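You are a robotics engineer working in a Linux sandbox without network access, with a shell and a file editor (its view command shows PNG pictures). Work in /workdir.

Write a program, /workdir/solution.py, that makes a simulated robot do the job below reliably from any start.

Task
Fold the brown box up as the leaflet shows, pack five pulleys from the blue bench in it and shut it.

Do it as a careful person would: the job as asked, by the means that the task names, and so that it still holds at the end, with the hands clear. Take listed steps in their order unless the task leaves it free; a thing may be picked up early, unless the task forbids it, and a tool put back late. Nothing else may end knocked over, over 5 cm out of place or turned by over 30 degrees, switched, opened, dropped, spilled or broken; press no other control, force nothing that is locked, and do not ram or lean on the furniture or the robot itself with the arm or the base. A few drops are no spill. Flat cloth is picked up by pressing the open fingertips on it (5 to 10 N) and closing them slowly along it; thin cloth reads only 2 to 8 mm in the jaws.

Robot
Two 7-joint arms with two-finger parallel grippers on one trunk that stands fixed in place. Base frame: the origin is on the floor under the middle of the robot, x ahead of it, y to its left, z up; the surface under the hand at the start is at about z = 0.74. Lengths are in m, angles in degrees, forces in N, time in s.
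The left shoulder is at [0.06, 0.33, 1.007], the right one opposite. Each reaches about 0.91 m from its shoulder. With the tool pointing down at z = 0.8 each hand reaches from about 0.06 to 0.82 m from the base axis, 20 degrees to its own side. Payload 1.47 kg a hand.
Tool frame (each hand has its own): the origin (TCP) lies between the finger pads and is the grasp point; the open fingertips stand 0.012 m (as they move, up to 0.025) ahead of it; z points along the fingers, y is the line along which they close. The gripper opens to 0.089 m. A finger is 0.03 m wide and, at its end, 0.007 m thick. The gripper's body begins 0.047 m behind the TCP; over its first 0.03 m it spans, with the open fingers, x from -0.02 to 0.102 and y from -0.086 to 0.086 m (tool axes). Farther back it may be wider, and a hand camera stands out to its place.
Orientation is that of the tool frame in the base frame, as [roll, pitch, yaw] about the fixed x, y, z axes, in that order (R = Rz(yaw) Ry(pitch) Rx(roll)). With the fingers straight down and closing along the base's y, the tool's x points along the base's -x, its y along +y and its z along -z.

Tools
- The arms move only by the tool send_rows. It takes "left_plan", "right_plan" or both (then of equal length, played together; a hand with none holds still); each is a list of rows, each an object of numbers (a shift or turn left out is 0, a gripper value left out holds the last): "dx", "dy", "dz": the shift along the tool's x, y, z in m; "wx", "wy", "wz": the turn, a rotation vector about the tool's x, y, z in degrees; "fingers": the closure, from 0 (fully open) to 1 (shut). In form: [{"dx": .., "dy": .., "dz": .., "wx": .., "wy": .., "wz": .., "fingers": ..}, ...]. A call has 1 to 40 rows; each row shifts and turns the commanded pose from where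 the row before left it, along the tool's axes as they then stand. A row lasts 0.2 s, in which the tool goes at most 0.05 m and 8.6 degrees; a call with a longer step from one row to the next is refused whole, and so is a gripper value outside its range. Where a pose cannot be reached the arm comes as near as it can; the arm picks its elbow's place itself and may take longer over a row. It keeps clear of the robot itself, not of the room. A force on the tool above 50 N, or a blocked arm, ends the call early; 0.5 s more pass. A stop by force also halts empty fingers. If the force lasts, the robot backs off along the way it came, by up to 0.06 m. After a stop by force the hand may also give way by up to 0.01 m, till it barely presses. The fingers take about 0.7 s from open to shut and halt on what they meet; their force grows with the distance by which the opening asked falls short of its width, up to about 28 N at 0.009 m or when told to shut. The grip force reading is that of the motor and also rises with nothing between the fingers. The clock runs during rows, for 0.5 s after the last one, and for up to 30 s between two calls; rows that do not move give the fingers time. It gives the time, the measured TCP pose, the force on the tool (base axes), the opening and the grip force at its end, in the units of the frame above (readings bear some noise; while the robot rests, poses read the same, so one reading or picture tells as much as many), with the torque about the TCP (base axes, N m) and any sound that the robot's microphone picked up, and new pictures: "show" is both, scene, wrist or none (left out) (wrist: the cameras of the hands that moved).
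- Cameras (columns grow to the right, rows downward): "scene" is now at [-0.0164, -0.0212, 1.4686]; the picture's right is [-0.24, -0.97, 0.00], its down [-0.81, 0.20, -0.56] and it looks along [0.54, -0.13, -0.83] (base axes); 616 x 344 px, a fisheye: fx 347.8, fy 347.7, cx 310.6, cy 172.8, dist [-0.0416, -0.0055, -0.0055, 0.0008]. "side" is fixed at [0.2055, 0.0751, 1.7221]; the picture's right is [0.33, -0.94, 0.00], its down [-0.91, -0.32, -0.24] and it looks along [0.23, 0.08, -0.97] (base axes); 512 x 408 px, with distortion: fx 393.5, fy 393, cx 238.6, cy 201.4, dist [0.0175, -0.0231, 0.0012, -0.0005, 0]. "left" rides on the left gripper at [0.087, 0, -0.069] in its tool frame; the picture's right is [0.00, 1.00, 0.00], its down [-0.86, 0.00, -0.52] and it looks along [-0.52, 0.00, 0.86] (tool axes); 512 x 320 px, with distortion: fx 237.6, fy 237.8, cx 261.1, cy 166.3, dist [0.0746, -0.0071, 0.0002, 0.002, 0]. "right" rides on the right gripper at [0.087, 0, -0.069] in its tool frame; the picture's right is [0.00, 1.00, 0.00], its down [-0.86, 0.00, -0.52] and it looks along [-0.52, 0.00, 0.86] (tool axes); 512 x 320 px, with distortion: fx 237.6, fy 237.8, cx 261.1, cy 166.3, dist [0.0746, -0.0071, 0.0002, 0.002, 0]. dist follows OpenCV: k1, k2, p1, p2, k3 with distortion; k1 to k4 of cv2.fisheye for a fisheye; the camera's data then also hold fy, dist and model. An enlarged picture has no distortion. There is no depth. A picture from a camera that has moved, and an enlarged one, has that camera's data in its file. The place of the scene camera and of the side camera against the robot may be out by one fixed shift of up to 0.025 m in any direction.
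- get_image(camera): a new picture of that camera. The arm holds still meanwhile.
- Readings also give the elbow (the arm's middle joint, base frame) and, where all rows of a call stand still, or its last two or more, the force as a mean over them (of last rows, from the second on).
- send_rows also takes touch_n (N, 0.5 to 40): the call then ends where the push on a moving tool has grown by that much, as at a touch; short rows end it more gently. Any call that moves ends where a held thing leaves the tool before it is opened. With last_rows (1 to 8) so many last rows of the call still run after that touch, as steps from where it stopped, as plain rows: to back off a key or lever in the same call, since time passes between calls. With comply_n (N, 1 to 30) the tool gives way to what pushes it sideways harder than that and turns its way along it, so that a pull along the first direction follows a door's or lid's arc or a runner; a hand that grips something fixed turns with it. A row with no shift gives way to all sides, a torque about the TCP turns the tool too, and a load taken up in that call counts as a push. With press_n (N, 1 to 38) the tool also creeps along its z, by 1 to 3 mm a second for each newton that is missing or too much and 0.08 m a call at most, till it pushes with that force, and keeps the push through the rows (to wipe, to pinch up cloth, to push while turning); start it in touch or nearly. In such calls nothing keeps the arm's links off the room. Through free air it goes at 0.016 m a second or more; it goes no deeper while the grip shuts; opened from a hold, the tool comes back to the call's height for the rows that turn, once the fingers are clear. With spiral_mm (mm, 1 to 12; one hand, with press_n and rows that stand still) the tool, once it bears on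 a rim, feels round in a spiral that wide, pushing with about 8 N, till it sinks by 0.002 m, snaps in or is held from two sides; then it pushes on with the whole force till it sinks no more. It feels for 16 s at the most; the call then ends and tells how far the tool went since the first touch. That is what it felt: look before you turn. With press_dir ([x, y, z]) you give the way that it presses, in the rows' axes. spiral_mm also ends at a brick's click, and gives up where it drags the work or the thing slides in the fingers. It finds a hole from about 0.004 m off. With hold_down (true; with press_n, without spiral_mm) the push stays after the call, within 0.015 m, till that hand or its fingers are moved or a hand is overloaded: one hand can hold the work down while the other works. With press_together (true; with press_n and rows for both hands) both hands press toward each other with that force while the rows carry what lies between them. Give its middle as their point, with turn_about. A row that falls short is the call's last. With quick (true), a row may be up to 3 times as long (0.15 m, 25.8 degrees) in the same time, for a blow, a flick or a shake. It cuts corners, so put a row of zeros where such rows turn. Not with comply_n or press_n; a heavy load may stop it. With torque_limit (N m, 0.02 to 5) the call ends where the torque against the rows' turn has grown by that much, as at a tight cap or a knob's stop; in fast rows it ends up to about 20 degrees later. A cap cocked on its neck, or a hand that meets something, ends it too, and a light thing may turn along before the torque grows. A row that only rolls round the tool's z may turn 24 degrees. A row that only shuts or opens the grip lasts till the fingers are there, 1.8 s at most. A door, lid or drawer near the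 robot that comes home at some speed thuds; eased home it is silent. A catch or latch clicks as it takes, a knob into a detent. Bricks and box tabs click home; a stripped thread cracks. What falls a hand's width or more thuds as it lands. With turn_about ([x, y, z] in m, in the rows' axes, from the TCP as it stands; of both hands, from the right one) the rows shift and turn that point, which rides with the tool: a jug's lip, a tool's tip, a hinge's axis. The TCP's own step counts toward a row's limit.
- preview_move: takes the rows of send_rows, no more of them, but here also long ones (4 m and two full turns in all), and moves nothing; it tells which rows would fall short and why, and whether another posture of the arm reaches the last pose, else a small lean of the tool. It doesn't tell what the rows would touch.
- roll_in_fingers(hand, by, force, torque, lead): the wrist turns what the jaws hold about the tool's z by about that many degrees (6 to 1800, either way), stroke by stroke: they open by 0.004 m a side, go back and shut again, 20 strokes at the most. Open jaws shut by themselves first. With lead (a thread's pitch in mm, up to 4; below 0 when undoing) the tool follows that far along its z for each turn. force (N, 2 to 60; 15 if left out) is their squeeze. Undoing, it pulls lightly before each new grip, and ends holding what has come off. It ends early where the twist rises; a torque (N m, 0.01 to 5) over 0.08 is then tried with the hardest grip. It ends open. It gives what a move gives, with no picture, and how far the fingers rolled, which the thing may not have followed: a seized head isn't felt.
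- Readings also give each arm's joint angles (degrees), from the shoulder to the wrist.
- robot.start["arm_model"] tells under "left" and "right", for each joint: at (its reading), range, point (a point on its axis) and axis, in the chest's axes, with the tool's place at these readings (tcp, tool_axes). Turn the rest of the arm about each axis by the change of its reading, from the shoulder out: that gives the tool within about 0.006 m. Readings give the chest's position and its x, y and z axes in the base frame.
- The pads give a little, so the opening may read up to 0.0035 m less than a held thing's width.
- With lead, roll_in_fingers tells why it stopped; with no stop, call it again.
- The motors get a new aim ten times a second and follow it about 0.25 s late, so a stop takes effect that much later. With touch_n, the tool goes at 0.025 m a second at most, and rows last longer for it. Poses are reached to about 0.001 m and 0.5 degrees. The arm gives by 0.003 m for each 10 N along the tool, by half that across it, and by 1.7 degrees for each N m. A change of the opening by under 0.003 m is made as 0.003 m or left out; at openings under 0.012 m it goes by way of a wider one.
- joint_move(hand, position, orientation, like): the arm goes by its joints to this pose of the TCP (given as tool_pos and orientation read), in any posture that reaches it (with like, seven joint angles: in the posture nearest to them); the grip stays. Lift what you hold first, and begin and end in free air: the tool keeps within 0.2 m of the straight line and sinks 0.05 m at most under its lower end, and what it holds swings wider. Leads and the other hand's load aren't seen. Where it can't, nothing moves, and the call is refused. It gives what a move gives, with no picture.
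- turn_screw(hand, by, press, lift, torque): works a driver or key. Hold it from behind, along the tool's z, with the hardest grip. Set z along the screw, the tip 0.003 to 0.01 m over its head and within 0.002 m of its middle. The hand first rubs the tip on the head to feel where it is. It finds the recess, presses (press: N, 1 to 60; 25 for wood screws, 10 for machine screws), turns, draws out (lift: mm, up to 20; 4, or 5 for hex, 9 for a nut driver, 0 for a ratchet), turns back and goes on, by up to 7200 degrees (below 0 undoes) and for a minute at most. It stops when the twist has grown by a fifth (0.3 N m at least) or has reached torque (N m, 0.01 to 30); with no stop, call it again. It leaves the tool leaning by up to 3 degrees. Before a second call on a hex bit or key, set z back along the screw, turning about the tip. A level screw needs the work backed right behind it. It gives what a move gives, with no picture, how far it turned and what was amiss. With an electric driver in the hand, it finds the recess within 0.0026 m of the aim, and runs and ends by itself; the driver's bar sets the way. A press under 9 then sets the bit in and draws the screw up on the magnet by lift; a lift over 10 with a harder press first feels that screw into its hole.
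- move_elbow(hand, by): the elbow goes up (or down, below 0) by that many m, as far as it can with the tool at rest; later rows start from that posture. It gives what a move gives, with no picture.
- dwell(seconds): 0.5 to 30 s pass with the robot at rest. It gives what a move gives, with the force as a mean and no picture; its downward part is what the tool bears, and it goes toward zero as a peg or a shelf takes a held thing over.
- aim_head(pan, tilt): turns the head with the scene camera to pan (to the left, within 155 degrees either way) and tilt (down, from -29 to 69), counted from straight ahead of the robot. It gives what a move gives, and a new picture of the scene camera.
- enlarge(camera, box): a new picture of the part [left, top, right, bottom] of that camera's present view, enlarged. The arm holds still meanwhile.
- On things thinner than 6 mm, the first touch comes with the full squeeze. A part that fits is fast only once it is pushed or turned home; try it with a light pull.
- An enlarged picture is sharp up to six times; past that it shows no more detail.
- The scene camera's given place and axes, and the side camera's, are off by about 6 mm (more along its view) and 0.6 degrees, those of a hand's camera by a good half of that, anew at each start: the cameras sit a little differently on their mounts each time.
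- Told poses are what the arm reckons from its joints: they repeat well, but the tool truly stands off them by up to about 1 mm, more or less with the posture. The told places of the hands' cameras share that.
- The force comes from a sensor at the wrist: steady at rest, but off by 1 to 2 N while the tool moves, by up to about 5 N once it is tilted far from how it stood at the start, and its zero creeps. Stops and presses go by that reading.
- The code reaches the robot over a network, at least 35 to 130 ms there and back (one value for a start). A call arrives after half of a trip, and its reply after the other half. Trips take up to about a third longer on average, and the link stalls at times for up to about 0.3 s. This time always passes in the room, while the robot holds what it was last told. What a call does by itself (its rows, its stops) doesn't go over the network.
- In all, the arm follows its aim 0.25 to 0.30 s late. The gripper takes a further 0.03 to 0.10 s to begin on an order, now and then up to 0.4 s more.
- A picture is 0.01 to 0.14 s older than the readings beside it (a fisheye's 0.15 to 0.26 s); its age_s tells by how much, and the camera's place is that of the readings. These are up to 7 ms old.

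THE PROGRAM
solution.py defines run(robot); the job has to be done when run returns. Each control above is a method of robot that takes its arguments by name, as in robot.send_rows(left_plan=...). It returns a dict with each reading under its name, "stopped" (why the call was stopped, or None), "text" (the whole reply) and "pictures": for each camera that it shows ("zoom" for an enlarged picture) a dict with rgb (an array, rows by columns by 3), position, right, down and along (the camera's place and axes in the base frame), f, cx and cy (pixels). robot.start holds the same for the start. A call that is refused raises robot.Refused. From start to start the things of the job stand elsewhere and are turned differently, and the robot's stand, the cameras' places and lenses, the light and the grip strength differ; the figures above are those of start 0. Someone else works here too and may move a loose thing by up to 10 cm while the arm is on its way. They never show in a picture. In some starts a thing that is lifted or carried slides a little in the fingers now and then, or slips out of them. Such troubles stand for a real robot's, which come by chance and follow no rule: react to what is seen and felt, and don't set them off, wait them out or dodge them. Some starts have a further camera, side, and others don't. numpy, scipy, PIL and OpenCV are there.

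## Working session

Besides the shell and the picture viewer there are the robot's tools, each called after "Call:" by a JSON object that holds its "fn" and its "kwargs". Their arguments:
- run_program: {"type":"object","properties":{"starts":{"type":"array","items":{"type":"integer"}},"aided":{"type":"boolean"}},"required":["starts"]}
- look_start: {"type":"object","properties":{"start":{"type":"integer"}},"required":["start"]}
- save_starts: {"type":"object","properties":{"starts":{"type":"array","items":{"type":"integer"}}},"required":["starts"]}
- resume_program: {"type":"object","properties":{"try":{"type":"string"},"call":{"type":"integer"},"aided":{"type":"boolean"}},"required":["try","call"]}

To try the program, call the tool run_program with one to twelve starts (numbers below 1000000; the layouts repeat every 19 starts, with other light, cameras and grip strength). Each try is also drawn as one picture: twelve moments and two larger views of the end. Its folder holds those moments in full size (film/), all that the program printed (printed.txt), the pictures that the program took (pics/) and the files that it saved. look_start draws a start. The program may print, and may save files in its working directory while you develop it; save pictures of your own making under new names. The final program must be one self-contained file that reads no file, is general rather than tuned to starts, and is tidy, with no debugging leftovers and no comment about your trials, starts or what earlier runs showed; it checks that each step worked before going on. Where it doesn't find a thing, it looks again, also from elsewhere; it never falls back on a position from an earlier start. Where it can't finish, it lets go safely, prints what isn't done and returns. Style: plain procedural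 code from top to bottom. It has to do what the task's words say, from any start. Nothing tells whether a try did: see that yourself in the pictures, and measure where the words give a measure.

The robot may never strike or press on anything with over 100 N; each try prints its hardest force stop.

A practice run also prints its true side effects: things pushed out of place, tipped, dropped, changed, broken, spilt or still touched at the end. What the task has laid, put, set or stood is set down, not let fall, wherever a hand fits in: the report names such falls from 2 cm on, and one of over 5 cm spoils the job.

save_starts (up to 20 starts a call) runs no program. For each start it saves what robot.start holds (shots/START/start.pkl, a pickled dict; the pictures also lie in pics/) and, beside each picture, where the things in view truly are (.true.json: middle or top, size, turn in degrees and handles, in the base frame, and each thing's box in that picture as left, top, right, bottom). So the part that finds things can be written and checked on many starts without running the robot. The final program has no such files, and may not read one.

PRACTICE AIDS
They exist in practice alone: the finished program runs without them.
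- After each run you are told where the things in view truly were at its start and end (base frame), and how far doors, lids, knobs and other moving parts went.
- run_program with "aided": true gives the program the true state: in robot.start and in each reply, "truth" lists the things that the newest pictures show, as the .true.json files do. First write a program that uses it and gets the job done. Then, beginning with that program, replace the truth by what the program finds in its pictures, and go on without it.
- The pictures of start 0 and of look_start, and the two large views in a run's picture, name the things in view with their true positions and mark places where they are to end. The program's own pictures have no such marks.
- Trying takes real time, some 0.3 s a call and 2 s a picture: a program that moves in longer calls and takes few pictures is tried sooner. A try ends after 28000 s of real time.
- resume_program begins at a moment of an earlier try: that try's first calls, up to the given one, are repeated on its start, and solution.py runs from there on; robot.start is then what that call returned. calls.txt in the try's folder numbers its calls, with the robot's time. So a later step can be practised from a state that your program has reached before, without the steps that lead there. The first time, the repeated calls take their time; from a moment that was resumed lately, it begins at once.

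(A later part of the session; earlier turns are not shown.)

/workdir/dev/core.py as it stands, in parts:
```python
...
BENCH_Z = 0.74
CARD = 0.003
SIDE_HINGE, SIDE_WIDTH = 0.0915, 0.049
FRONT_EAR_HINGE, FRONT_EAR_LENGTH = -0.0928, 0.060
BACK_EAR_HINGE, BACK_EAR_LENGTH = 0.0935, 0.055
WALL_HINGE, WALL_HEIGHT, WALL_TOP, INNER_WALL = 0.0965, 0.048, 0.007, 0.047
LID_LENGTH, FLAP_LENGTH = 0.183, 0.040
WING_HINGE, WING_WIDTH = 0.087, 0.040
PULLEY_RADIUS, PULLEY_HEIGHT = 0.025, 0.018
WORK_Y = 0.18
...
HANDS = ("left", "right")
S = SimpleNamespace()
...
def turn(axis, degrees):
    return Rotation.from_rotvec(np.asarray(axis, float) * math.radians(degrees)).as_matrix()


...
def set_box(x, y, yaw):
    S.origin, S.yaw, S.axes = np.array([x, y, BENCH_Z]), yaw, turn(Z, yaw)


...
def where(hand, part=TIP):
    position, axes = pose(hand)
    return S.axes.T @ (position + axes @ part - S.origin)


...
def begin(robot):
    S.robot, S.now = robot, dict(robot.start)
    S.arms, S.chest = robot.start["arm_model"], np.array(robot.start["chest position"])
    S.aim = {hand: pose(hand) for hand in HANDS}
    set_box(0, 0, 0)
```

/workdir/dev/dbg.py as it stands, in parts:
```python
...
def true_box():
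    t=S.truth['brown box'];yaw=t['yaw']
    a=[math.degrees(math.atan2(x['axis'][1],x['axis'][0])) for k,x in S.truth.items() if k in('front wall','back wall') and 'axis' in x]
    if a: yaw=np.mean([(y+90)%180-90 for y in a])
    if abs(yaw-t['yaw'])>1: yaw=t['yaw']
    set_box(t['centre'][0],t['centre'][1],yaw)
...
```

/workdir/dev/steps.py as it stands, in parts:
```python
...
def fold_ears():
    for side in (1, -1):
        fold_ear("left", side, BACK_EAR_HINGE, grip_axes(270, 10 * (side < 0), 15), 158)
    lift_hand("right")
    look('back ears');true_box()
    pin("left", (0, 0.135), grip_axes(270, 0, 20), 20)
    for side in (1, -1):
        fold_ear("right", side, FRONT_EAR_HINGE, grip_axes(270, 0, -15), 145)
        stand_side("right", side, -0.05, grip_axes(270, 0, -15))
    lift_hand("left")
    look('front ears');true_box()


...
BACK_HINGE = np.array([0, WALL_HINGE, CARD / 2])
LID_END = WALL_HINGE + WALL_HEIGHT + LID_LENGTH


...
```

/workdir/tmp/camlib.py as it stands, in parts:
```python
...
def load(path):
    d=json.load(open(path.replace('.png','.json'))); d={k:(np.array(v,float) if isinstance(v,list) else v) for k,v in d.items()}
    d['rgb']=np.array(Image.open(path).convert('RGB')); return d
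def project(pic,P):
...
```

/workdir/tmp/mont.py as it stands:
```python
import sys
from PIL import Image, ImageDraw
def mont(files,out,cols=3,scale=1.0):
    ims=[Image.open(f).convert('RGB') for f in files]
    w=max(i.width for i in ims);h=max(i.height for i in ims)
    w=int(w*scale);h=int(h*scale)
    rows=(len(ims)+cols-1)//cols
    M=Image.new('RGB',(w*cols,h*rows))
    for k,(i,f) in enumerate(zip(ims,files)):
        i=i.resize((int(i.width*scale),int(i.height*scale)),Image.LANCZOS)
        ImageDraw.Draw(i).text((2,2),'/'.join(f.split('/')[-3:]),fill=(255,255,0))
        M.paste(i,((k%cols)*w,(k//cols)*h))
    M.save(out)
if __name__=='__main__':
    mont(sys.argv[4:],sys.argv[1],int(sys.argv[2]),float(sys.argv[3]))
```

```bash
cd /workdir
mkdir -p old && cp dev/core.py dev/steps.py dev/dbg.py old/; cat tmp/camlib.py; ls shots/3 shots/3/pics; python - <<'E'
import pickle,json,glob,numpy as np
s=pickle.load(open('shots/3/start.pkl','rb'))
print(s.keys())
for k,p in s['pictures'].items(): print(k,{a:(b if a!='rgb' else b.shape) for a,b in p.items()})
for n in range(19):
    T=[t for f in glob.glob(f'shots/{n}/**/*.true.json',recursive=True) for t in (lambda j: j if isinstance(j,list) else j.get('things',j))(json.load(open(f)))]
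    b=[t for t in T if t['name']=='brown box'][0]
    P={tuple(t['centre'][:2]) for t in T if t['name']=='pulley'}
    L=[t for t in T if t['name']=='leaflet']
    s=pickle.load(open(f'shots/{n}/start.pkl','rb'))
    print(n,b['centre'],b['size'],b['yaw'],len(P),round(max(p[1] for p in P),2),L and (L[0]['centre'][:2],L[0]['yaw']),sorted({t['name'] for t in T if 'brown' not in t['name']}-{'pulley','leaflet'}),s['chest position'],s['head pan, tilt'])
E
```

```text
import numpy as np, cv2, json
from PIL import Image
def load(path):
    d=json.load(open(path.replace('.png','.json'))); d={k:(np.array(v,float) if isinstance(v,list) else v) for k,v in d.items()}
    d['rgb']=np.array(Image.open(path).convert('RGB')); return d
def project(pic,P):
    P=np.asarray(P,float); d=P-pic['position']
    x=d@pic['right'];y=d@pic['down'];z=d@pic['along']
    a=x/z;b=y/z
    if 'dist' in pic:
        k=pic['dist']
        if pic['model']=='fisheye':
            r=np.hypot(a,b)+1e-12;t=np.arctan(r);td=t*(1+k[0]*t**2+k[1]*t**4+k[2]*t**6+k[3]*t**8);a=a*td/r;b=b*td/r
        else:
            r2=a*a+b*b;s=1+k[0]*r2+k[1]*r2**2+k[4]*r2**3
            a,b=a*s+2*k[2]*a*b+k[3]*(r2+2*a*a),b*s+k[2]*(r2+2*b*b)+2*k[3]*a*b
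    return np.stack([pic['f']*a+pic['cx'],pic.get('fy',pic['f'])*b+pic['cy']],-1)
def ortho(pic,o,ex,ey,xr,yr,res):
    xs=np.arange(xr[0],xr[1],res);ys=np.arange(yr[0],yr[1],res)
    X,Y=np.meshgrid(xs,ys)
    P=np.array(o)+X[...,None]*np.array(ex)+Y[...,None]*np.array(ey)
    uv=project(pic,P).astype(np.float32)
    return cv2.remap(pic['rgb'],uv[...,0],uv[...,1],cv2.INTER_CUBIC)
def grid(im,xr,yr,res,st=0.01):
    im=im.copy();ov=im.copy()
    for k in range(int(np.ceil(xr[0]/st)),int(xr[1]/st)+1):
        x=int(round((k*st-xr[0])/res));cv2.line(ov,(x,0),(x,im.shape[0]),(255,255,255) if k%5 else (255,0,0),1)
    for k in range(int(np.ceil(yr[0]/st)),int(yr[1]/st)+1):
        y=int(round((k*st-yr[0])/res));cv2.line(ov,(0,y),(im.shape[1],y),(255,255,255) if k%5 else (255,0,0),1)
    im=cv2.addWeighted(im,0.8,ov,0.2,0)
    for k in range(int(np.ceil(xr[0]/st)),int(xr[1]/st)+1):
        if k%2==0: cv2.putText(im,str(int(round(k*st*1000))),(int((k*st-xr[0])/res)-10,10),0,0.35,(255,255,0))
    for k in range(int(np.ceil(yr[0]/st)),int(yr[1]/st)+1):
        if k%2==0: cv2.putText(im,str(int(round(k*st*1000))),(0,int((k*st-yr[0])/res)+4),0,0.35,(255,255,0))
    return im
shots/3:
pics
start.pkl

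shots/3/pics:
000_left.json
000_left.png
000_left.true.json
000_right.json
000_right.png
000_right.true.json
000_scene.json
000_scene.png
000_scene.true.json
000_side.json
000_side.png
000_side.true.json
dict_keys(['stopped', 'text', 'time_s', 'left_tool_pos', 'left_orientation', 'left_wrist_force', 'left_ft_torque', 'left_finger_gap', 'left_grip_force', 'left_joint angles', 'left_elbow', 'right_tool_pos', 'right_orientation', 'right_wrist_force', 'right_ft_torque', 'right_finger_gap', 'right_grip_force', 'right_joint angles', 'right_elbow', 'chest position', 'chest axes', 'head pan, tilt', 'pictures', 'arm_model'])
scene {'position': array([-0.0257,  0.0367,  1.4652]), 'right': array([ 0.4341, -0.9009,  0.    ]), 'down': array([-0.767 , -0.3696, -0.5245]), 'along': array([ 0.4725,  0.2277, -0.8514]), 'f': 347.8, 'cx': 310.6, 'cy': 172.8, 'fy': 347.7, 'dist': array([-0.0416, -0.0055, -0.0055,  0.0008]), 'model': 'fisheye', 'age_s': 0.212, 'rgb': (344, 616, 3)}
right {'position': array([ 0.3252, -0.2119,  1.1058]), 'right': array([-6.e-04,  1.e+00, -7.e-04]), 'down': array([0.8551, 0.0009, 0.5184]), 'along': array([ 5.184e-01, -3.000e-04, -8.551e-01]), 'f': 237.6, 'cx': 261.1, 'cy': 166.3, 'fy': 237.8, 'dist': array([ 0.0746, -0.0071,  0.0002,  0.002 ,  0.    ]), 'model': 'radial', 'age_s': 0.031, 'rgb': (320, 512, 3)}
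left {'position': array([0.3549, 0.1421, 1.0779]), 'right': array([-1.6e-03,  1.0e+00, -8.0e-04]), 'down': array([0.8558, 0.0018, 0.5174]), 'along': array([ 5.174e-01,  2.000e-04, -8.558e-01]), 'f': 237.6, 'cx': 261.1, 'cy': 166.3, 'fy': 237.8, 'dist': array([ 0.0746, -0.0071,  0.0002,  0.002 ,  0.    ]), 'model': 'radial', 'age_s': 0.026, 'rgb': (320, 512, 3)}
side {'position': array([0.1833, 0.393 , 2.1363]), 'right': array([-0.7448, -0.6673,  0.    ]), 'down': array([-0.6345,  0.7082, -0.3095]), 'along': array([ 0.2066, -0.2305, -0.9509]), 'f': 581.0, 'cx': 238.6, 'cy': 201.4, 'fy': 580.2, 'dist': array([ 0.0175, -0.0231,  0.0012, -0.0005,  0.    ]), 'model': 'radial', 'age_s': 0.044, 'rgb': (408, 512, 3)}
0 [0.485, 0.201, 0.741] [0.183, 0.193, 0.003] 1.0 5 -0.01 [] [] [0.0001, 0.0001, 1.0069] [-13.9, 56.1]
1 [0.443, 0.195, 0.741] [0.183, 0.193, 0.003] -20.0 5 -0.03 [] [] [0.0001, 0.0002, 1.0068] [4.0, 52.3]
2 [0.5, 0.101, 0.742] [0.183, 0.193, 0.003] 27.0 5 -0.03 [] [] [-0.0, -0.0001, 1.007] [-14.2, 58.8]
3 [0.555, 0.212, 0.741] [0.183, 0.193, 0.003] -15.0 5 -0.05 [] [] [0.0001, -0.0, 1.007] [25.7, 58.4]
4 [0.424, 0.209, 0.741] [0.183, 0.193, 0.003] -1.0 5 -0.02 [] [] [-0.0, -0.0002, 1.0071] [18.6, 59.8]
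5 [0.516, 0.236, 0.741] [0.183, 0.193, 0.003] 8.0 5 -0.04 [] [] [0.0, 0.0, 1.007] [8.8, 58.3]
6 [0.523, 0.243, 0.741] [0.183, 0.193, 0.003] -6.0 5 0.01 [] [] [0.0, -0.0, 1.0071] [21.2, 58.2]
7 [0.536, 0.129, 0.741] [0.183, 0.193, 0.003] -3.0 5 -0.09 [] [] [0.0001, 0.0001, 1.0071] [-2.6, 62.1]
8 [0.541, 0.276, 0.741] [0.183, 0.193, 0.003] 6.0 5 0.04 [] [] [-0.0001, -0.0, 1.0071] [22.4, 68.8]
9 [0.494, 0.333, 0.741] [0.183, 0.193, 0.003] -33.0 5 0.07 [] [] [0.0002, 0.0001, 1.007] [-0.5, 62.0]
10 [0.49, 0.22, 0.741] [0.183, 0.193, 0.003] -20.0 5 -0.02 [] [] [-0.0, 0.0001, 1.007] [6.8, 60.3]
11 [0.518, 0.177, 0.741] [0.183, 0.193, 0.003] 6.0 5 -0.08 [] [] [-0.0001, -0.0002, 1.0069] [23.1, 42.2]
12 [0.373, 0.191, 0.741] [0.183, 0.193, 0.003] -4.0 5 -0.07 [] [] [0.0, -0.0001, 1.007] [20.8, 45.5]
13 [0.586, 0.23, 0.741] [0.183, 0.193, 0.003] -17.0 5 -0.05 [] [] [0.0, 0.0001, 1.0069] [10.9, 56.2]
14 [0.508, 0.322, 0.741] [0.183, 0.193, 0.003] 24.0 5 0.04 [] [] [0.0, 0.0001, 1.0071] [8.6, 60.7]
15 [0.499, 0.232, 0.741] [0.183, 0.193, 0.003] 9.0 5 -0.02 [] [] [0.0, -0.0001, 1.0072] [27.0, 35.4]
16 [0.386, 0.248, 0.741] [0.183, 0.193, 0.003] 10.0 5 0.05 [] [] [-0.0001, -0.0, 1.0071] [7.4, 50.1]
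17 [0.577, 0.324, 0.741] [0.183, 0.193, 0.003] -21.0 5 0.09 [] [] [-0.0002, -0.0, 1.007] [-4.4, 60.0]
18 [0.593, 0.267, 0.741] [0.183, 0.193, 0.003] 22.0 5 0.07 [] [] [-0.0001, -0.0, 1.0071] [6.7, 51.0]
```

```bash
cd /workdir && python tmp/mont.py tmp/m.png 4 0.75 shots/{1,4,8,13}/pics/000_scene.png shots/{1,4,8,13}/pics/000_left.png shots/{1,4,8,13}/pics/000_right.png shots/{9,16,17,18}/pics/000_left.png
```

```text
(no output)
```

View /workdir/tmp/m.png

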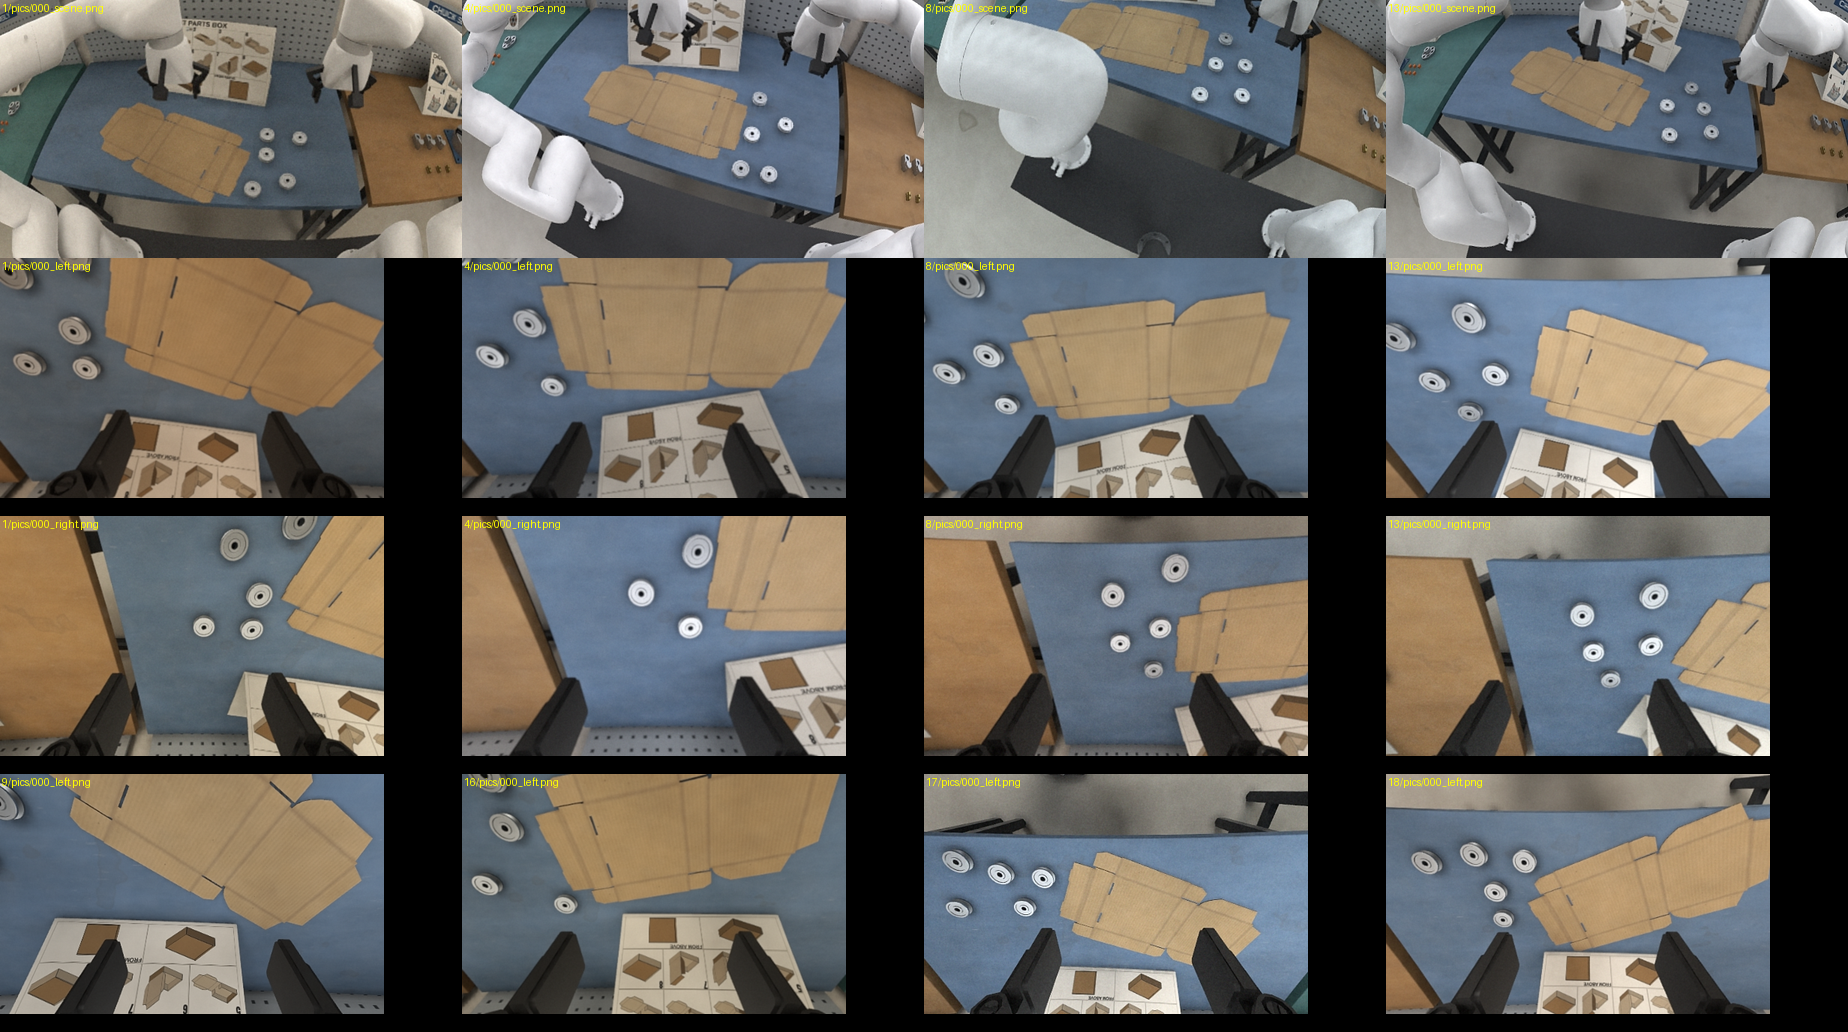

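```bash
cd /workdir && cat > tmp/c1.py <<'E'
import pickle,json,glob,numpy as np,sys
sys.path.insert(0,'tmp'); from camlib import project
def truth(n):
    return [t for f in glob.glob(f'shots/{n}/**/*.true.json',recursive=True) for t in (lambda j: j if isinstance(j,list) else j.get('things',j))(json.load(open(f)))]
if __name__=='__main__':
  for cam in ('scene','left','right'):
    R={'card':[],'bench':[],'pul':[]}
    for n in range(19):
        p=pickle.load(open(f'shots/{n}/start.pkl','rb'))['pictures'][cam];T=truth(n)
        im=p['rgb'].astype(float);w=(im[...,0]-im[...,2])/(im[...,0]+im[...,2]+10)
        def at(P,r=3):
            x,y=project(p,P)
            if not(r<x<im.shape[1]-r and r<y<im.shape[0]*(.6 if cam!='scene' else .95)): return
            s=np.s_[int(y)-r:int(y)+r+1,int(x)-r:int(x)+r+1]
            return np.percentile(w[s],50),np.percentile(im[s].mean(2),70)
        b=[t for t in T if t['name']=='brown box'][0]
        a=at(b['centre']); a and R['card'].append(a)
        m=w<-.08; R['bench'].append((np.median(w[m]),np.median(im[m].mean(1))))
        for c in {tuple(t['centre']) for t in T if t['name']=='pulley'}:
            a=at(np.array(c)+[0,0,.009],5); a and R['pul'].append(a)
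    for k,v in R.items(): print(cam,k,len(v),np.percentile(v,[0,10,50,90,100],axis=0).T.round(2).tolist())
  for n in range(19):
    P=np.array(list({tuple(t['centre'][:2]) for t in truth(n) if t['name']=='pulley'}))
    d=np.linalg.norm(P[:,None]-P[None],axis=2)+np.eye(5)
    print(n,P[:,0].min(),P[:,0].max(),P[:,1].min(),d.min().round(3),end=' | ')
E
python tmp/c1.py
```

```text
scene card 19 [[0.16, 0.18, 0.23, 0.28, 0.29], [114.67, 116.87, 128.0, 146.87, 159.33]]
scene bench 19 [[-0.23, -0.19, -0.16, -0.11, -0.1], [83.0, 86.27, 97.33, 114.07, 114.67]]
scene pul 90 [[-0.12, -0.08, -0.02, 0.04, 0.05], [106.67, 131.5, 173.83, 218.47, 231.0]]
left card 19 [[0.14, 0.17, 0.24, 0.29, 0.32], [108.33, 126.49, 137.0, 168.57, 177.87]]
left bench 19 [[-0.23, -0.22, -0.16, -0.09, -0.08], [81.33, 92.6, 101.33, 128.0, 137.33]]
left pul 64 [[-0.15, -0.07, 0.0, 0.07, 0.09], [86.33, 125.43, 168.33, 204.8, 238.67]]
right card 7 [[0.2, 0.2, 0.21, 0.24, 0.25], [148.67, 150.27, 153.67, 173.48, 193.2]]
right bench 19 [[-0.22, -0.2, -0.15, -0.13, -0.11], [99.67, 105.47, 120.0, 145.4, 159.0]]
right pul 73 [[-0.22, -0.07, -0.0, 0.02, 0.05], [36.0, 142.0, 202.67, 235.2, 255.0]]
0 0.361 0.542 -0.148 0.091 | 1 0.318 0.526 -0.19 0.082 | 2 0.293 0.505 -0.21 0.088 | 3 0.381 0.607 -0.206 0.092 | 4 0.277 0.547 -0.128 0.085 | 5 0.403 0.63 -0.162 0.095 | 6 0.394 0.591 -0.141 0.091 | 7 0.376 0.599 -0.255 0.086 | 8 0.365 0.633 -0.089 0.107 | 9 0.392 0.591 -0.101 0.092 | 10 0.379 0.615 -0.191 0.087 | 11 0.379 0.516 -0.252 0.089 | 12 0.3 0.488 -0.163 0.072 | 13 0.433 0.659 -0.21 0.099 | 14 0.391 0.578 -0.105 0.087 | 15 0.39 0.63 -0.18 0.093 | 16 0.275 0.542 -0.155 0.084 | 17 0.423 0.551 -0.141 0.087 | 18 0.455 0.633 -0.149 0.084 | 
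```

```bash
cd /workdir && cat > dev/vision.py <<'E'

# ---------------------------------------------------------------- the model of the blank

def both_ways(half):
    return list(half) + [(-u, v) for u, v in reversed(half)]


def blank_panels():
    """For each panel: the panel that carries it, the way it points when flat, and its outline from the hinge on."""
    top, inner = -WALL_HINGE - WALL_HEIGHT, -WALL_HINGE - WALL_HEIGHT - WALL_TOP
    lid = WALL_HINGE + WALL_HEIGHT
    panels = {
        "base": (None, None, both_ways([(SIDE_HINGE, -WALL_HINGE), (SIDE_HINGE, WALL_HINGE)])),
        "front wall": ("base", -V, both_ways([(0.0935, -WALL_HINGE), (0.0935, top)])),
        "wall top": ("front wall", -V, both_ways([(0.0935, top), (0.0935, inner)])),
        "inner wall": ("wall top", -V, both_ways([(0.088, inner), (0.088, inner - INNER_WALL)])),
        "back wall": ("base", V, both_ways([(0.092, WALL_HINGE), (0.092, lid)])),
        "lid": ("back wall", V, both_ways([(WING_HINGE, lid), (WING_HINGE, LID_END)])),
        "flap": ("lid", V, both_ways([(0.082, LID_END), (0.070, LID_END + FLAP_LENGTH)])),
    }
    rim, wing = SIDE_HINGE + SIDE_WIDTH, WING_HINGE + WING_WIDTH
    outlines = {
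        "side": [(SIDE_HINGE, FRONT_EAR_HINGE), (rim, FRONT_EAR_HINGE), (rim, BACK_EAR_HINGE), (SIDE_HINGE, BACK_EAR_HINGE)],
        "front ear": [(0.095, FRONT_EAR_HINGE), (0.095, -0.1528), (0.128, -0.1528), (0.138, -0.1428), (0.138, FRONT_EAR_HINGE)],
        "back ear": [(0.095, BACK_EAR_HINGE), (0.095, 0.1485), (0.128, 0.1485), (0.138, 0.1385), (0.138, BACK_EAR_HINGE)],
        "wing": [(WING_HINGE, 0.153), (0.102, 0.156), (0.115, 0.166), (0.124, 0.180), (wing, 0.197), (wing, 0.305), (WING_HINGE, 0.321)],
    }
    for side, name in SIDES.items():
        for part, carrier, flat in (("side", "base", side * U), ("front ear", name + " side", -V),
                                    ("back ear", name + " side", V), ("wing", "lid", side * U)):
            panels[f"{name} {part}"] = (carrier, flat, [(side * u, v) for u, v in outlines[part]])
    return {name: (carrier, flat, np.c_[outline, np.full(len(outline), CARD / 2)]) for name, (carrier, flat, outline) in panels.items()}


SIDES = {-1: "near", 1: "far"}
PANELS = blank_panels()


def folded_panels(place, folds):
    """The corners of each panel's two faces in the base frame, with the box at a place and folded by the given angles."""
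    frames, faces = {}, []
    for name, (carrier, flat, outline) in PANELS.items():
        if carrier is None:
            frames[name] = (turn(Z, place[2]), np.array([place[0], place[1], BENCH_Z]))
        else:
            rotation, shift = frames[carrier]
            fold = turn(np.cross(flat, Z), folds.get(name, 0))
            frames[name] = (rotation @ fold, shift + rotation @ (outline[0] - fold @ outline[0]))
        rotation, shift = frames[name]
        faces.append(np.array([outline - CARD / 2 * Z, outline + CARD / 2 * Z]) @ rotation.T + shift)
    return faces


def edge_samples():
    """Points along all edges, each as two corners (counted over all panels) and its share of the way between them."""
    samples, first = [], 0
    for _, _, outline in PANELS.values():
        for a in range(len(outline)):
            b = (a + 1) % len(outline)
            count = round(np.linalg.norm(outline[b] - outline[a]) / 0.007)
            samples += [(first + a, first + b, (k + 0.5) / count) for k in range(count)]
        first += len(outline)
    a, b, share = zip(*samples)
    return np.array(a), np.array(b), np.array(share)[:, None]


EDGE_FROM, EDGE_TO, EDGE_SHARE = edge_samples()


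def edge_points(faces, slide=0.0):
    corners = np.concatenate(faces, axis=1)
    return corners[:, EDGE_FROM] + (EDGE_SHARE + slide) * (corners[:, EDGE_TO] - corners[:, EDGE_FROM])


# ---------------------------------------------------------------- seeing

BLUE, BROWN = 0.09, 0.27


def view_of(camera, picture):
    """A picture with its warmth: red against blue, counted from the blue of the bench."""
    rgb = cv2.GaussianBlur(picture["rgb"].astype(np.float32), (0, 0), 0.8)
    warmth = (rgb[..., 0] - rgb[..., 2]) / (rgb[..., 0] + rgb[..., 2] + 10)
    bench = np.median(warmth[warmth < np.percentile(warmth, 8) + 0.05])
    return SimpleNamespace(camera=camera, warmth=warmth - bench, light=rgb.mean(axis=2), **picture)


def snapshot(camera):
    return view_of(camera, S.robot.get_image(camera=camera)["pictures"][camera])


def project(view, points, mount=None):
    """The pixels at which points show. A mount is a camera's shift and turn from where it is told to be."""
    mount = S.mounts[view.camera] if mount is None else mount
    local = ((points - view.position) @ np.array([view.right, view.down, view.along]).T - mount[:3]) @ turn(mount[3:], 1)
    flat = local[..., :2] / np.maximum(local[..., 2:], 1e-3)
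    radius = np.linalg.norm(flat, axis=-1, keepdims=True) + 1e-9
    k = view.dist
    if view.model == "fisheye":
        angle = np.arctan(radius)
        flat = flat * angle / radius * np.polyval([*k[3::-1], 1], angle ** 2)
    else:
        flat = flat * np.minimum(1, 2.5 / radius)
        square = np.minimum(radius, 2.5) ** 2
        flat = flat * (np.polyval([k[4], k[1], k[0], 1], square) + 2 * flat @ [[k[3]], [k[2]]]) + square * [k[3], k[2]]
    return flat * [view.f, view.fy] + [view.cx, view.cy]


def sample(image, pixels, outside=np.nan):
    pixels = pixels.astype(np.float32)
    return cv2.remap(image, pixels[..., 0], pixels[..., 1], cv2.INTER_LINEAR, borderValue=outside)


def bench_grid(xs, ys, height):
    return np.stack(np.broadcast_arrays(xs[:, None], ys, BENCH_Z + height), axis=-1)


def silhouette(view, faces):
    mask = np.zeros(view.warmth.shape, np.uint8)
    for corners in faces:
        cv2.fillConvexPoly(mask, cv2.convexHull(np.round(16 * project(view, corners.reshape(-1, 3))).astype(np.int32)), 1, shift=4)
    return mask.astype(np.float32)


def match_outline(view, faces, reach):
    """Pairs points of the model's outline with the nearest change from card to bench, up to a reach away."""
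    points = edge_points(faces)
    pixels = project(view, points)
    along = project(view, edge_points(faces, 0.01))[0] - pixels[0]
    normal = along[:, ::-1] * [1, -1] / (np.linalg.norm(along, axis=1, keepdims=True) + 1e-9)
    index, normal = np.tile(np.arange(len(normal)), 2), np.r_[normal, -normal]
    face = np.argmax(np.sum(pixels[:, index] * normal, axis=2), axis=0)
    pixels = pixels[face, index]
    steps = np.arange(-40, 40.1, 0.5)
    rays = pixels[:, None] + steps[:, None] * normal[:, None]
    covered = sample(silhouette(view, faces), rays[:, np.isin(steps, (2, 4))], 1).max(axis=1) > 0.2
    warmth = sample(view.warmth, rays)
    inside, outside, here, ahead = warmth[:, :-11], warmth[:, 11:], warmth[:, 5:-6], warmth[:, 6:-5]
    middle = (inside + outside) / 2
    crossing = (inside > BROWN) & (outside < BLUE) & (here >= middle) & (ahead < middle)
    offsets = np.where(crossing, steps[5:-6] + 0.5 * (here - middle) / np.maximum(here - ahead, 1e-6), np.inf)
    offset = offsets[np.arange(len(offsets)), np.argmin(np.abs(offsets), axis=1)]
    scale = np.linalg.norm(points[face, index] - view.position, axis=1) / view.f
    good = ~covered & (np.abs(offset) * scale < reach)
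    return face[good], index[good], normal[good], (np.sum(pixels * normal, axis=1) + offset)[good]


def fit_box(views, place, folds, loose=None, calibrate=(), reach=0.025):
    """Fits the model's outline to pictures: its place, the loose folds (each with its spread) and the named cameras' mounts."""
    loose = loose or {}
    guess = np.r_[place, [folds.get(name, 0) for name in loose], np.zeros(6 * len(calibrate))]
    spread = np.r_[0.03, 0.03, 6, list(loose.values()), np.tile([0.002] * 3 + [0.2] * 3, len(calibrate))]

    def unpack(change):
        values = guess + change * spread
        mounts = dict(zip(calibrate, values[3 + len(loose):].reshape(-1, 6)))
        return values[:3], {**folds, **dict(zip(loose, values[3:]))}, {**S.mounts, **mounts}

    def errors(change, matches):
        place, folds, mounts = unpack(change)
        points = edge_points(folded_panels(place, folds))
        return np.concatenate([change] + [np.sum(project(view, points[face, index], mounts[view.camera]) * normal, axis=1) - seen
                                          for view, (face, index, normal, seen) in zip(views, matches)])

    change = np.zeros(len(guess))
    for span in np.geomspace(reach, 0.003, 5):
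        matches = [match_outline(view, folded_panels(*unpack(change)[:2]), span) for view in views]
        change = least_squares(errors, change, args=(matches,), loss="soft_l1", max_nfev=12).x
        S.mounts = unpack(change)[2]
    misses = np.abs(errors(change, matches)[len(change):])
    return (*unpack(change)[:2], int(np.sum(misses < 1.5)))


def search_blank(view):
    """The place of the flat blank, to a centimetre or two, and how well it fits there (0 to 1)."""
    cell = 0.005
    xs, ys = np.arange(-0.2, 1.3, cell), np.arange(-0.9, 1.2, cell)
    warmth = sample(view.warmth, project(view, bench_grid(xs, ys, CARD)))
    brown, blue = np.float32(warmth > BROWN), np.float32(warmth < BLUE)
    best = (None, 0)
    for yaw in range(-75, 76, 3):
        shape = np.zeros((171, 171), np.uint8)
        for corners in folded_panels((0, 0, yaw), {}):
            cv2.fillConvexPoly(shape, np.round(corners[0][:, 1::-1] / cell + 85).astype(np.int32), 1)
        rim = cv2.dilate(shape, np.ones((9, 9))) - shape
        score = cv2.filter2D(brown, -1, np.float32(shape / shape.sum())) * cv2.filter2D(blue, -1, np.float32(rim / rim.sum()))
        row, column = np.unravel_index(np.argmax(score), score.shape)
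        if score[row, column] > best[1]:
            best = (np.array([xs[row], ys[column], yaw]), score[row, column])
    return best
E
python - <<'E'
s=open('/workdir/dev/core.py').read()
s=s.replace('''PULLEY_RADIUS, PULLEY_HEIGHT''','''LID_END = WALL_HINGE + WALL_HEIGHT + LID_LENGTH
PULLEY_RADIUS, PULLEY_HEIGHT''').replace('''    set_box(0, 0, 0)
''','''    S.mounts = {camera: np.zeros(6) for camera in (*HANDS, "scene")}
    set_box(0, 0, 0)
''')
open('/workdir/dev/core.py','w').write(s)
E
cat > tmp/v0.py <<'E'
import pickle,json,glob,sys,time
exec(open('dev/core.py').read()+open('dev/vision.py').read())
np.set_printoptions(precision=4,suppress=True,linewidth=200)
def truth(n):
    return [t for f in glob.glob(f'shots/{n}/**/*.true.json',recursive=True) for t in (lambda j: j if isinstance(j,list) else j.get('things',j))(json.load(open(f)))]
def reset(): S.mounts={c:np.zeros(6) for c in ('left','right','scene','side')}
def views(n):
    reset(); return {c:view_of(c,p) for c,p in pickle.load(open(f'shots/{n}/start.pkl','rb'))['pictures'].items()}
E
cat > tmp/v1.py <<'E'
exec(open('tmp/v0.py').read())
acc=0;cnt=0
us,vs=np.arange(-.16,.16,.0005),np.arange(-.22,.39,.0005)
for n in range(19):
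    W=views(n);b=[t for t in truth(n) if t['name']=='brown box'][0];T=np.r_[b['centre'][:2],b['yaw']]
    t=time.time();p,sc=search_blank(W['scene']);t1=time.time()
    q,_,c=fit_box([W['left'],W['right']],p,{},reach=.04);t2=time.time()
    r,_,c2=fit_box([W['left'],W['right']],q,{},calibrate=HANDS,reach=.01)
    print(n,round(sc,2),(p-T)*[1e3,1e3,1],(q-T)*[1e3,1e3,1],c,(r-T)*[1e3,1e3,1],c2,(S.mounts['left']*[1e3,1e3,1e3,1,1,1]).round(1),round(t1-t,1),round(t2-t1,1),round(time.time()-t2,1))
    G=bench_grid(us,vs,CARD)-[0,0,BENCH_Z];G=G@turn(Z,r[2]).T+[r[0],r[1],BENCH_Z]
    px=project(W['left'],G);im=sample(W['left'].rgb.astype(np.float32),px,(0,0,0));ok=(im.sum(2)>200)
    acc=acc+im*ok[...,None];cnt=cnt+ok
im=(acc/np.maximum(cnt,1)[...,None]).astype(np.uint8)[...,::-1].copy()
im=cv2.resize(im,None,fx=1.5,fy=1.5,interpolation=cv2.INTER_CUBIC)
for _,_,o in PANELS.values(): cv2.polylines(im,[np.round(((o[:,1::-1]-[vs[0],us[0]])/.0005*1.5+.25)*16).astype(np.int32)],True,(0,0,255),1,cv2.LINE_AA,4)
cv2.imwrite('tmp/a.png',im)
E
python tmp/v1.py
```

```text
0 0.7 [15. 24. -1.] [-2.6077  0.5518  0.0137] 160 [-0.7369  0.0478 -0.5006] 247 [-1.  -3.2  6.8 -0.4 -0.4  0.1] 0.5 0.2 0.3
1 0.83 [ 7.  5. -1.] [-4.6688 -3.9446 -0.9001] 111 [-2.4784 -0.6683 -0.0189] 234 [ -1.    2.3 -10.6  -0.1  -0.2  -0.6] 0.5 0.1 0.4
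2 0.77 [15.  9.  0.] [ 0.3972 -3.4826 -0.8735] 171 [ 1.594  -0.3902 -0.3485] 238 [-0.6  0.4  7.2 -0.3 -0.  -0.1] 0.5 0.1 0.3
3 0.75 [15.  3.  0.] [1.925  0.5517 0.2812] 138 [2.6858 2.3703 0.3021] 264 [-0.3  1.1 -9.3 -0.3 -0.4 -0.1] 0.5 0.1 0.3
4 0.74 [ 6. 16.  1.] [ 3.3388  0.3812 -0.331 ] 189 [ 3.3886 -0.0261  0.1613] 243 [-0.  -1.5 -2.5 -0.1 -0.  -0.2] 0.5 0.1 0.3
5 0.68 [14. 19.  1.] [0.8242 2.8922 0.1703] 189 [4.9451 0.1032 0.2671] 278 [ 0.1  1.6 -1.7 -0.4 -0.3 -0.2] 0.5 0.1 0.4
6 0.66 [22. 12.  0.] [-1.4429 -3.332  -0.7071] 218 [ 1.2037 -1.1627 -0.7151] 259 [ 2.5  0.5  0.6 -0.3 -0.1 -0. ] 0.5 0.1 0.3
7 0.65 [29.  6.  0.] [-0.7855  3.497  -0.0247] 210 [-0.7716  0.9723 -0.0205] 271 [ 1.9 -2.9  5.4 -0.2  0.1 -0. ] 0.5 0.1 0.3
8 0.63 [ 4. 14.  0.] [ 0.2383 -0.2249 -0.3517] 186 [ 0.8081 -0.5987  0.0938] 333 [ 0.2 -0.5 -5.4  0.  -0.   0. ] 0.5 0.1 0.4
9 0.81 [-9. -3.  0.] [ 2.9274  0.7257 -0.0019] 139 [-3.1585 -1.1369 -0.2503] 228 [-0.4 -4.3  1.5  0.1  0.1 -0. ] 0.5 0.1 0.3
10 0.79 [ 5.  5. -1.] [ 3.3466 -0.1983 -0.395 ] 135 [ 1.7308  0.188  -0.0604] 246 [ 0.7 -1.8  1.   0.1 -0.1 -0.1] 0.5 0.1 0.3
11 0.53 [32. -7.  6.] [-6.5722  5.5064  0.3142] 254 [-2.9528  1.8361  0.3578] 301 [-0.9 -1.3  2.  -0.5 -0.2 -0.1] 0.5 0.2 0.3
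12 0.85 [12.  4.  1.] [-0.2959  1.0043 -0.3215] 135 [ 0.1807  0.6859 -0.0945] 133 [ 1.   0.8 -1.2  0.   0.1 -0.2] 0.5 0.1 0.3
13 0.57 [34. 10.  2.] [-2.8993 -7.2047  0.3316] 226 [-1.8945 -4.1604  0.5139] 282 [ 0.7 -0.2  4.2 -0.   0.3 -0.1] 0.5 0.2 0.4
14 0.63 [12. -7. -3.] [-1.1838  0.6752  0.7552] 132 [-0.296  -0.3836  0.1688] 216 [ 0.9 -0.  -5.7 -0.2  0.3  0.2] 0.5 0.1 0.3
15 0.75 [16.  8.  0.] [-0.451  -4.9694 -0.3256] 113 [-3.2512 -2.8629 -0.0118] 155 [ 0.4 -1.9  4.9  0.  -0.  -0. ] 0.5 0.1 0.3
16 0.72 [19.  7. -1.] [-4.9007 -2.8877  0.253 ] 125 [-1.6721 -3.6257  0.5323] 167 [ 0.6  0.8  4.8 -0.2  0.  -0.1] 0.5 0.1 0.4
17 0.65 [ 8. -4.  0.] [-1.0811  3.654  -0.0141] 132 [ 2.6954  0.387  -0.2648] 298 [-0.7  1.3 -3.7 -0.4 -0.3  0. ] 0.5 0.2 0.3
18 0.75 [ 2. -2. -1.] [-2.3909  5.9708  0.1613] 193 [-2.306   2.9785  0.0866] 292 [-1.4 -2.2 -0.7 -0.2 -0.2  0.1] 0.5 0.1 0.4
```

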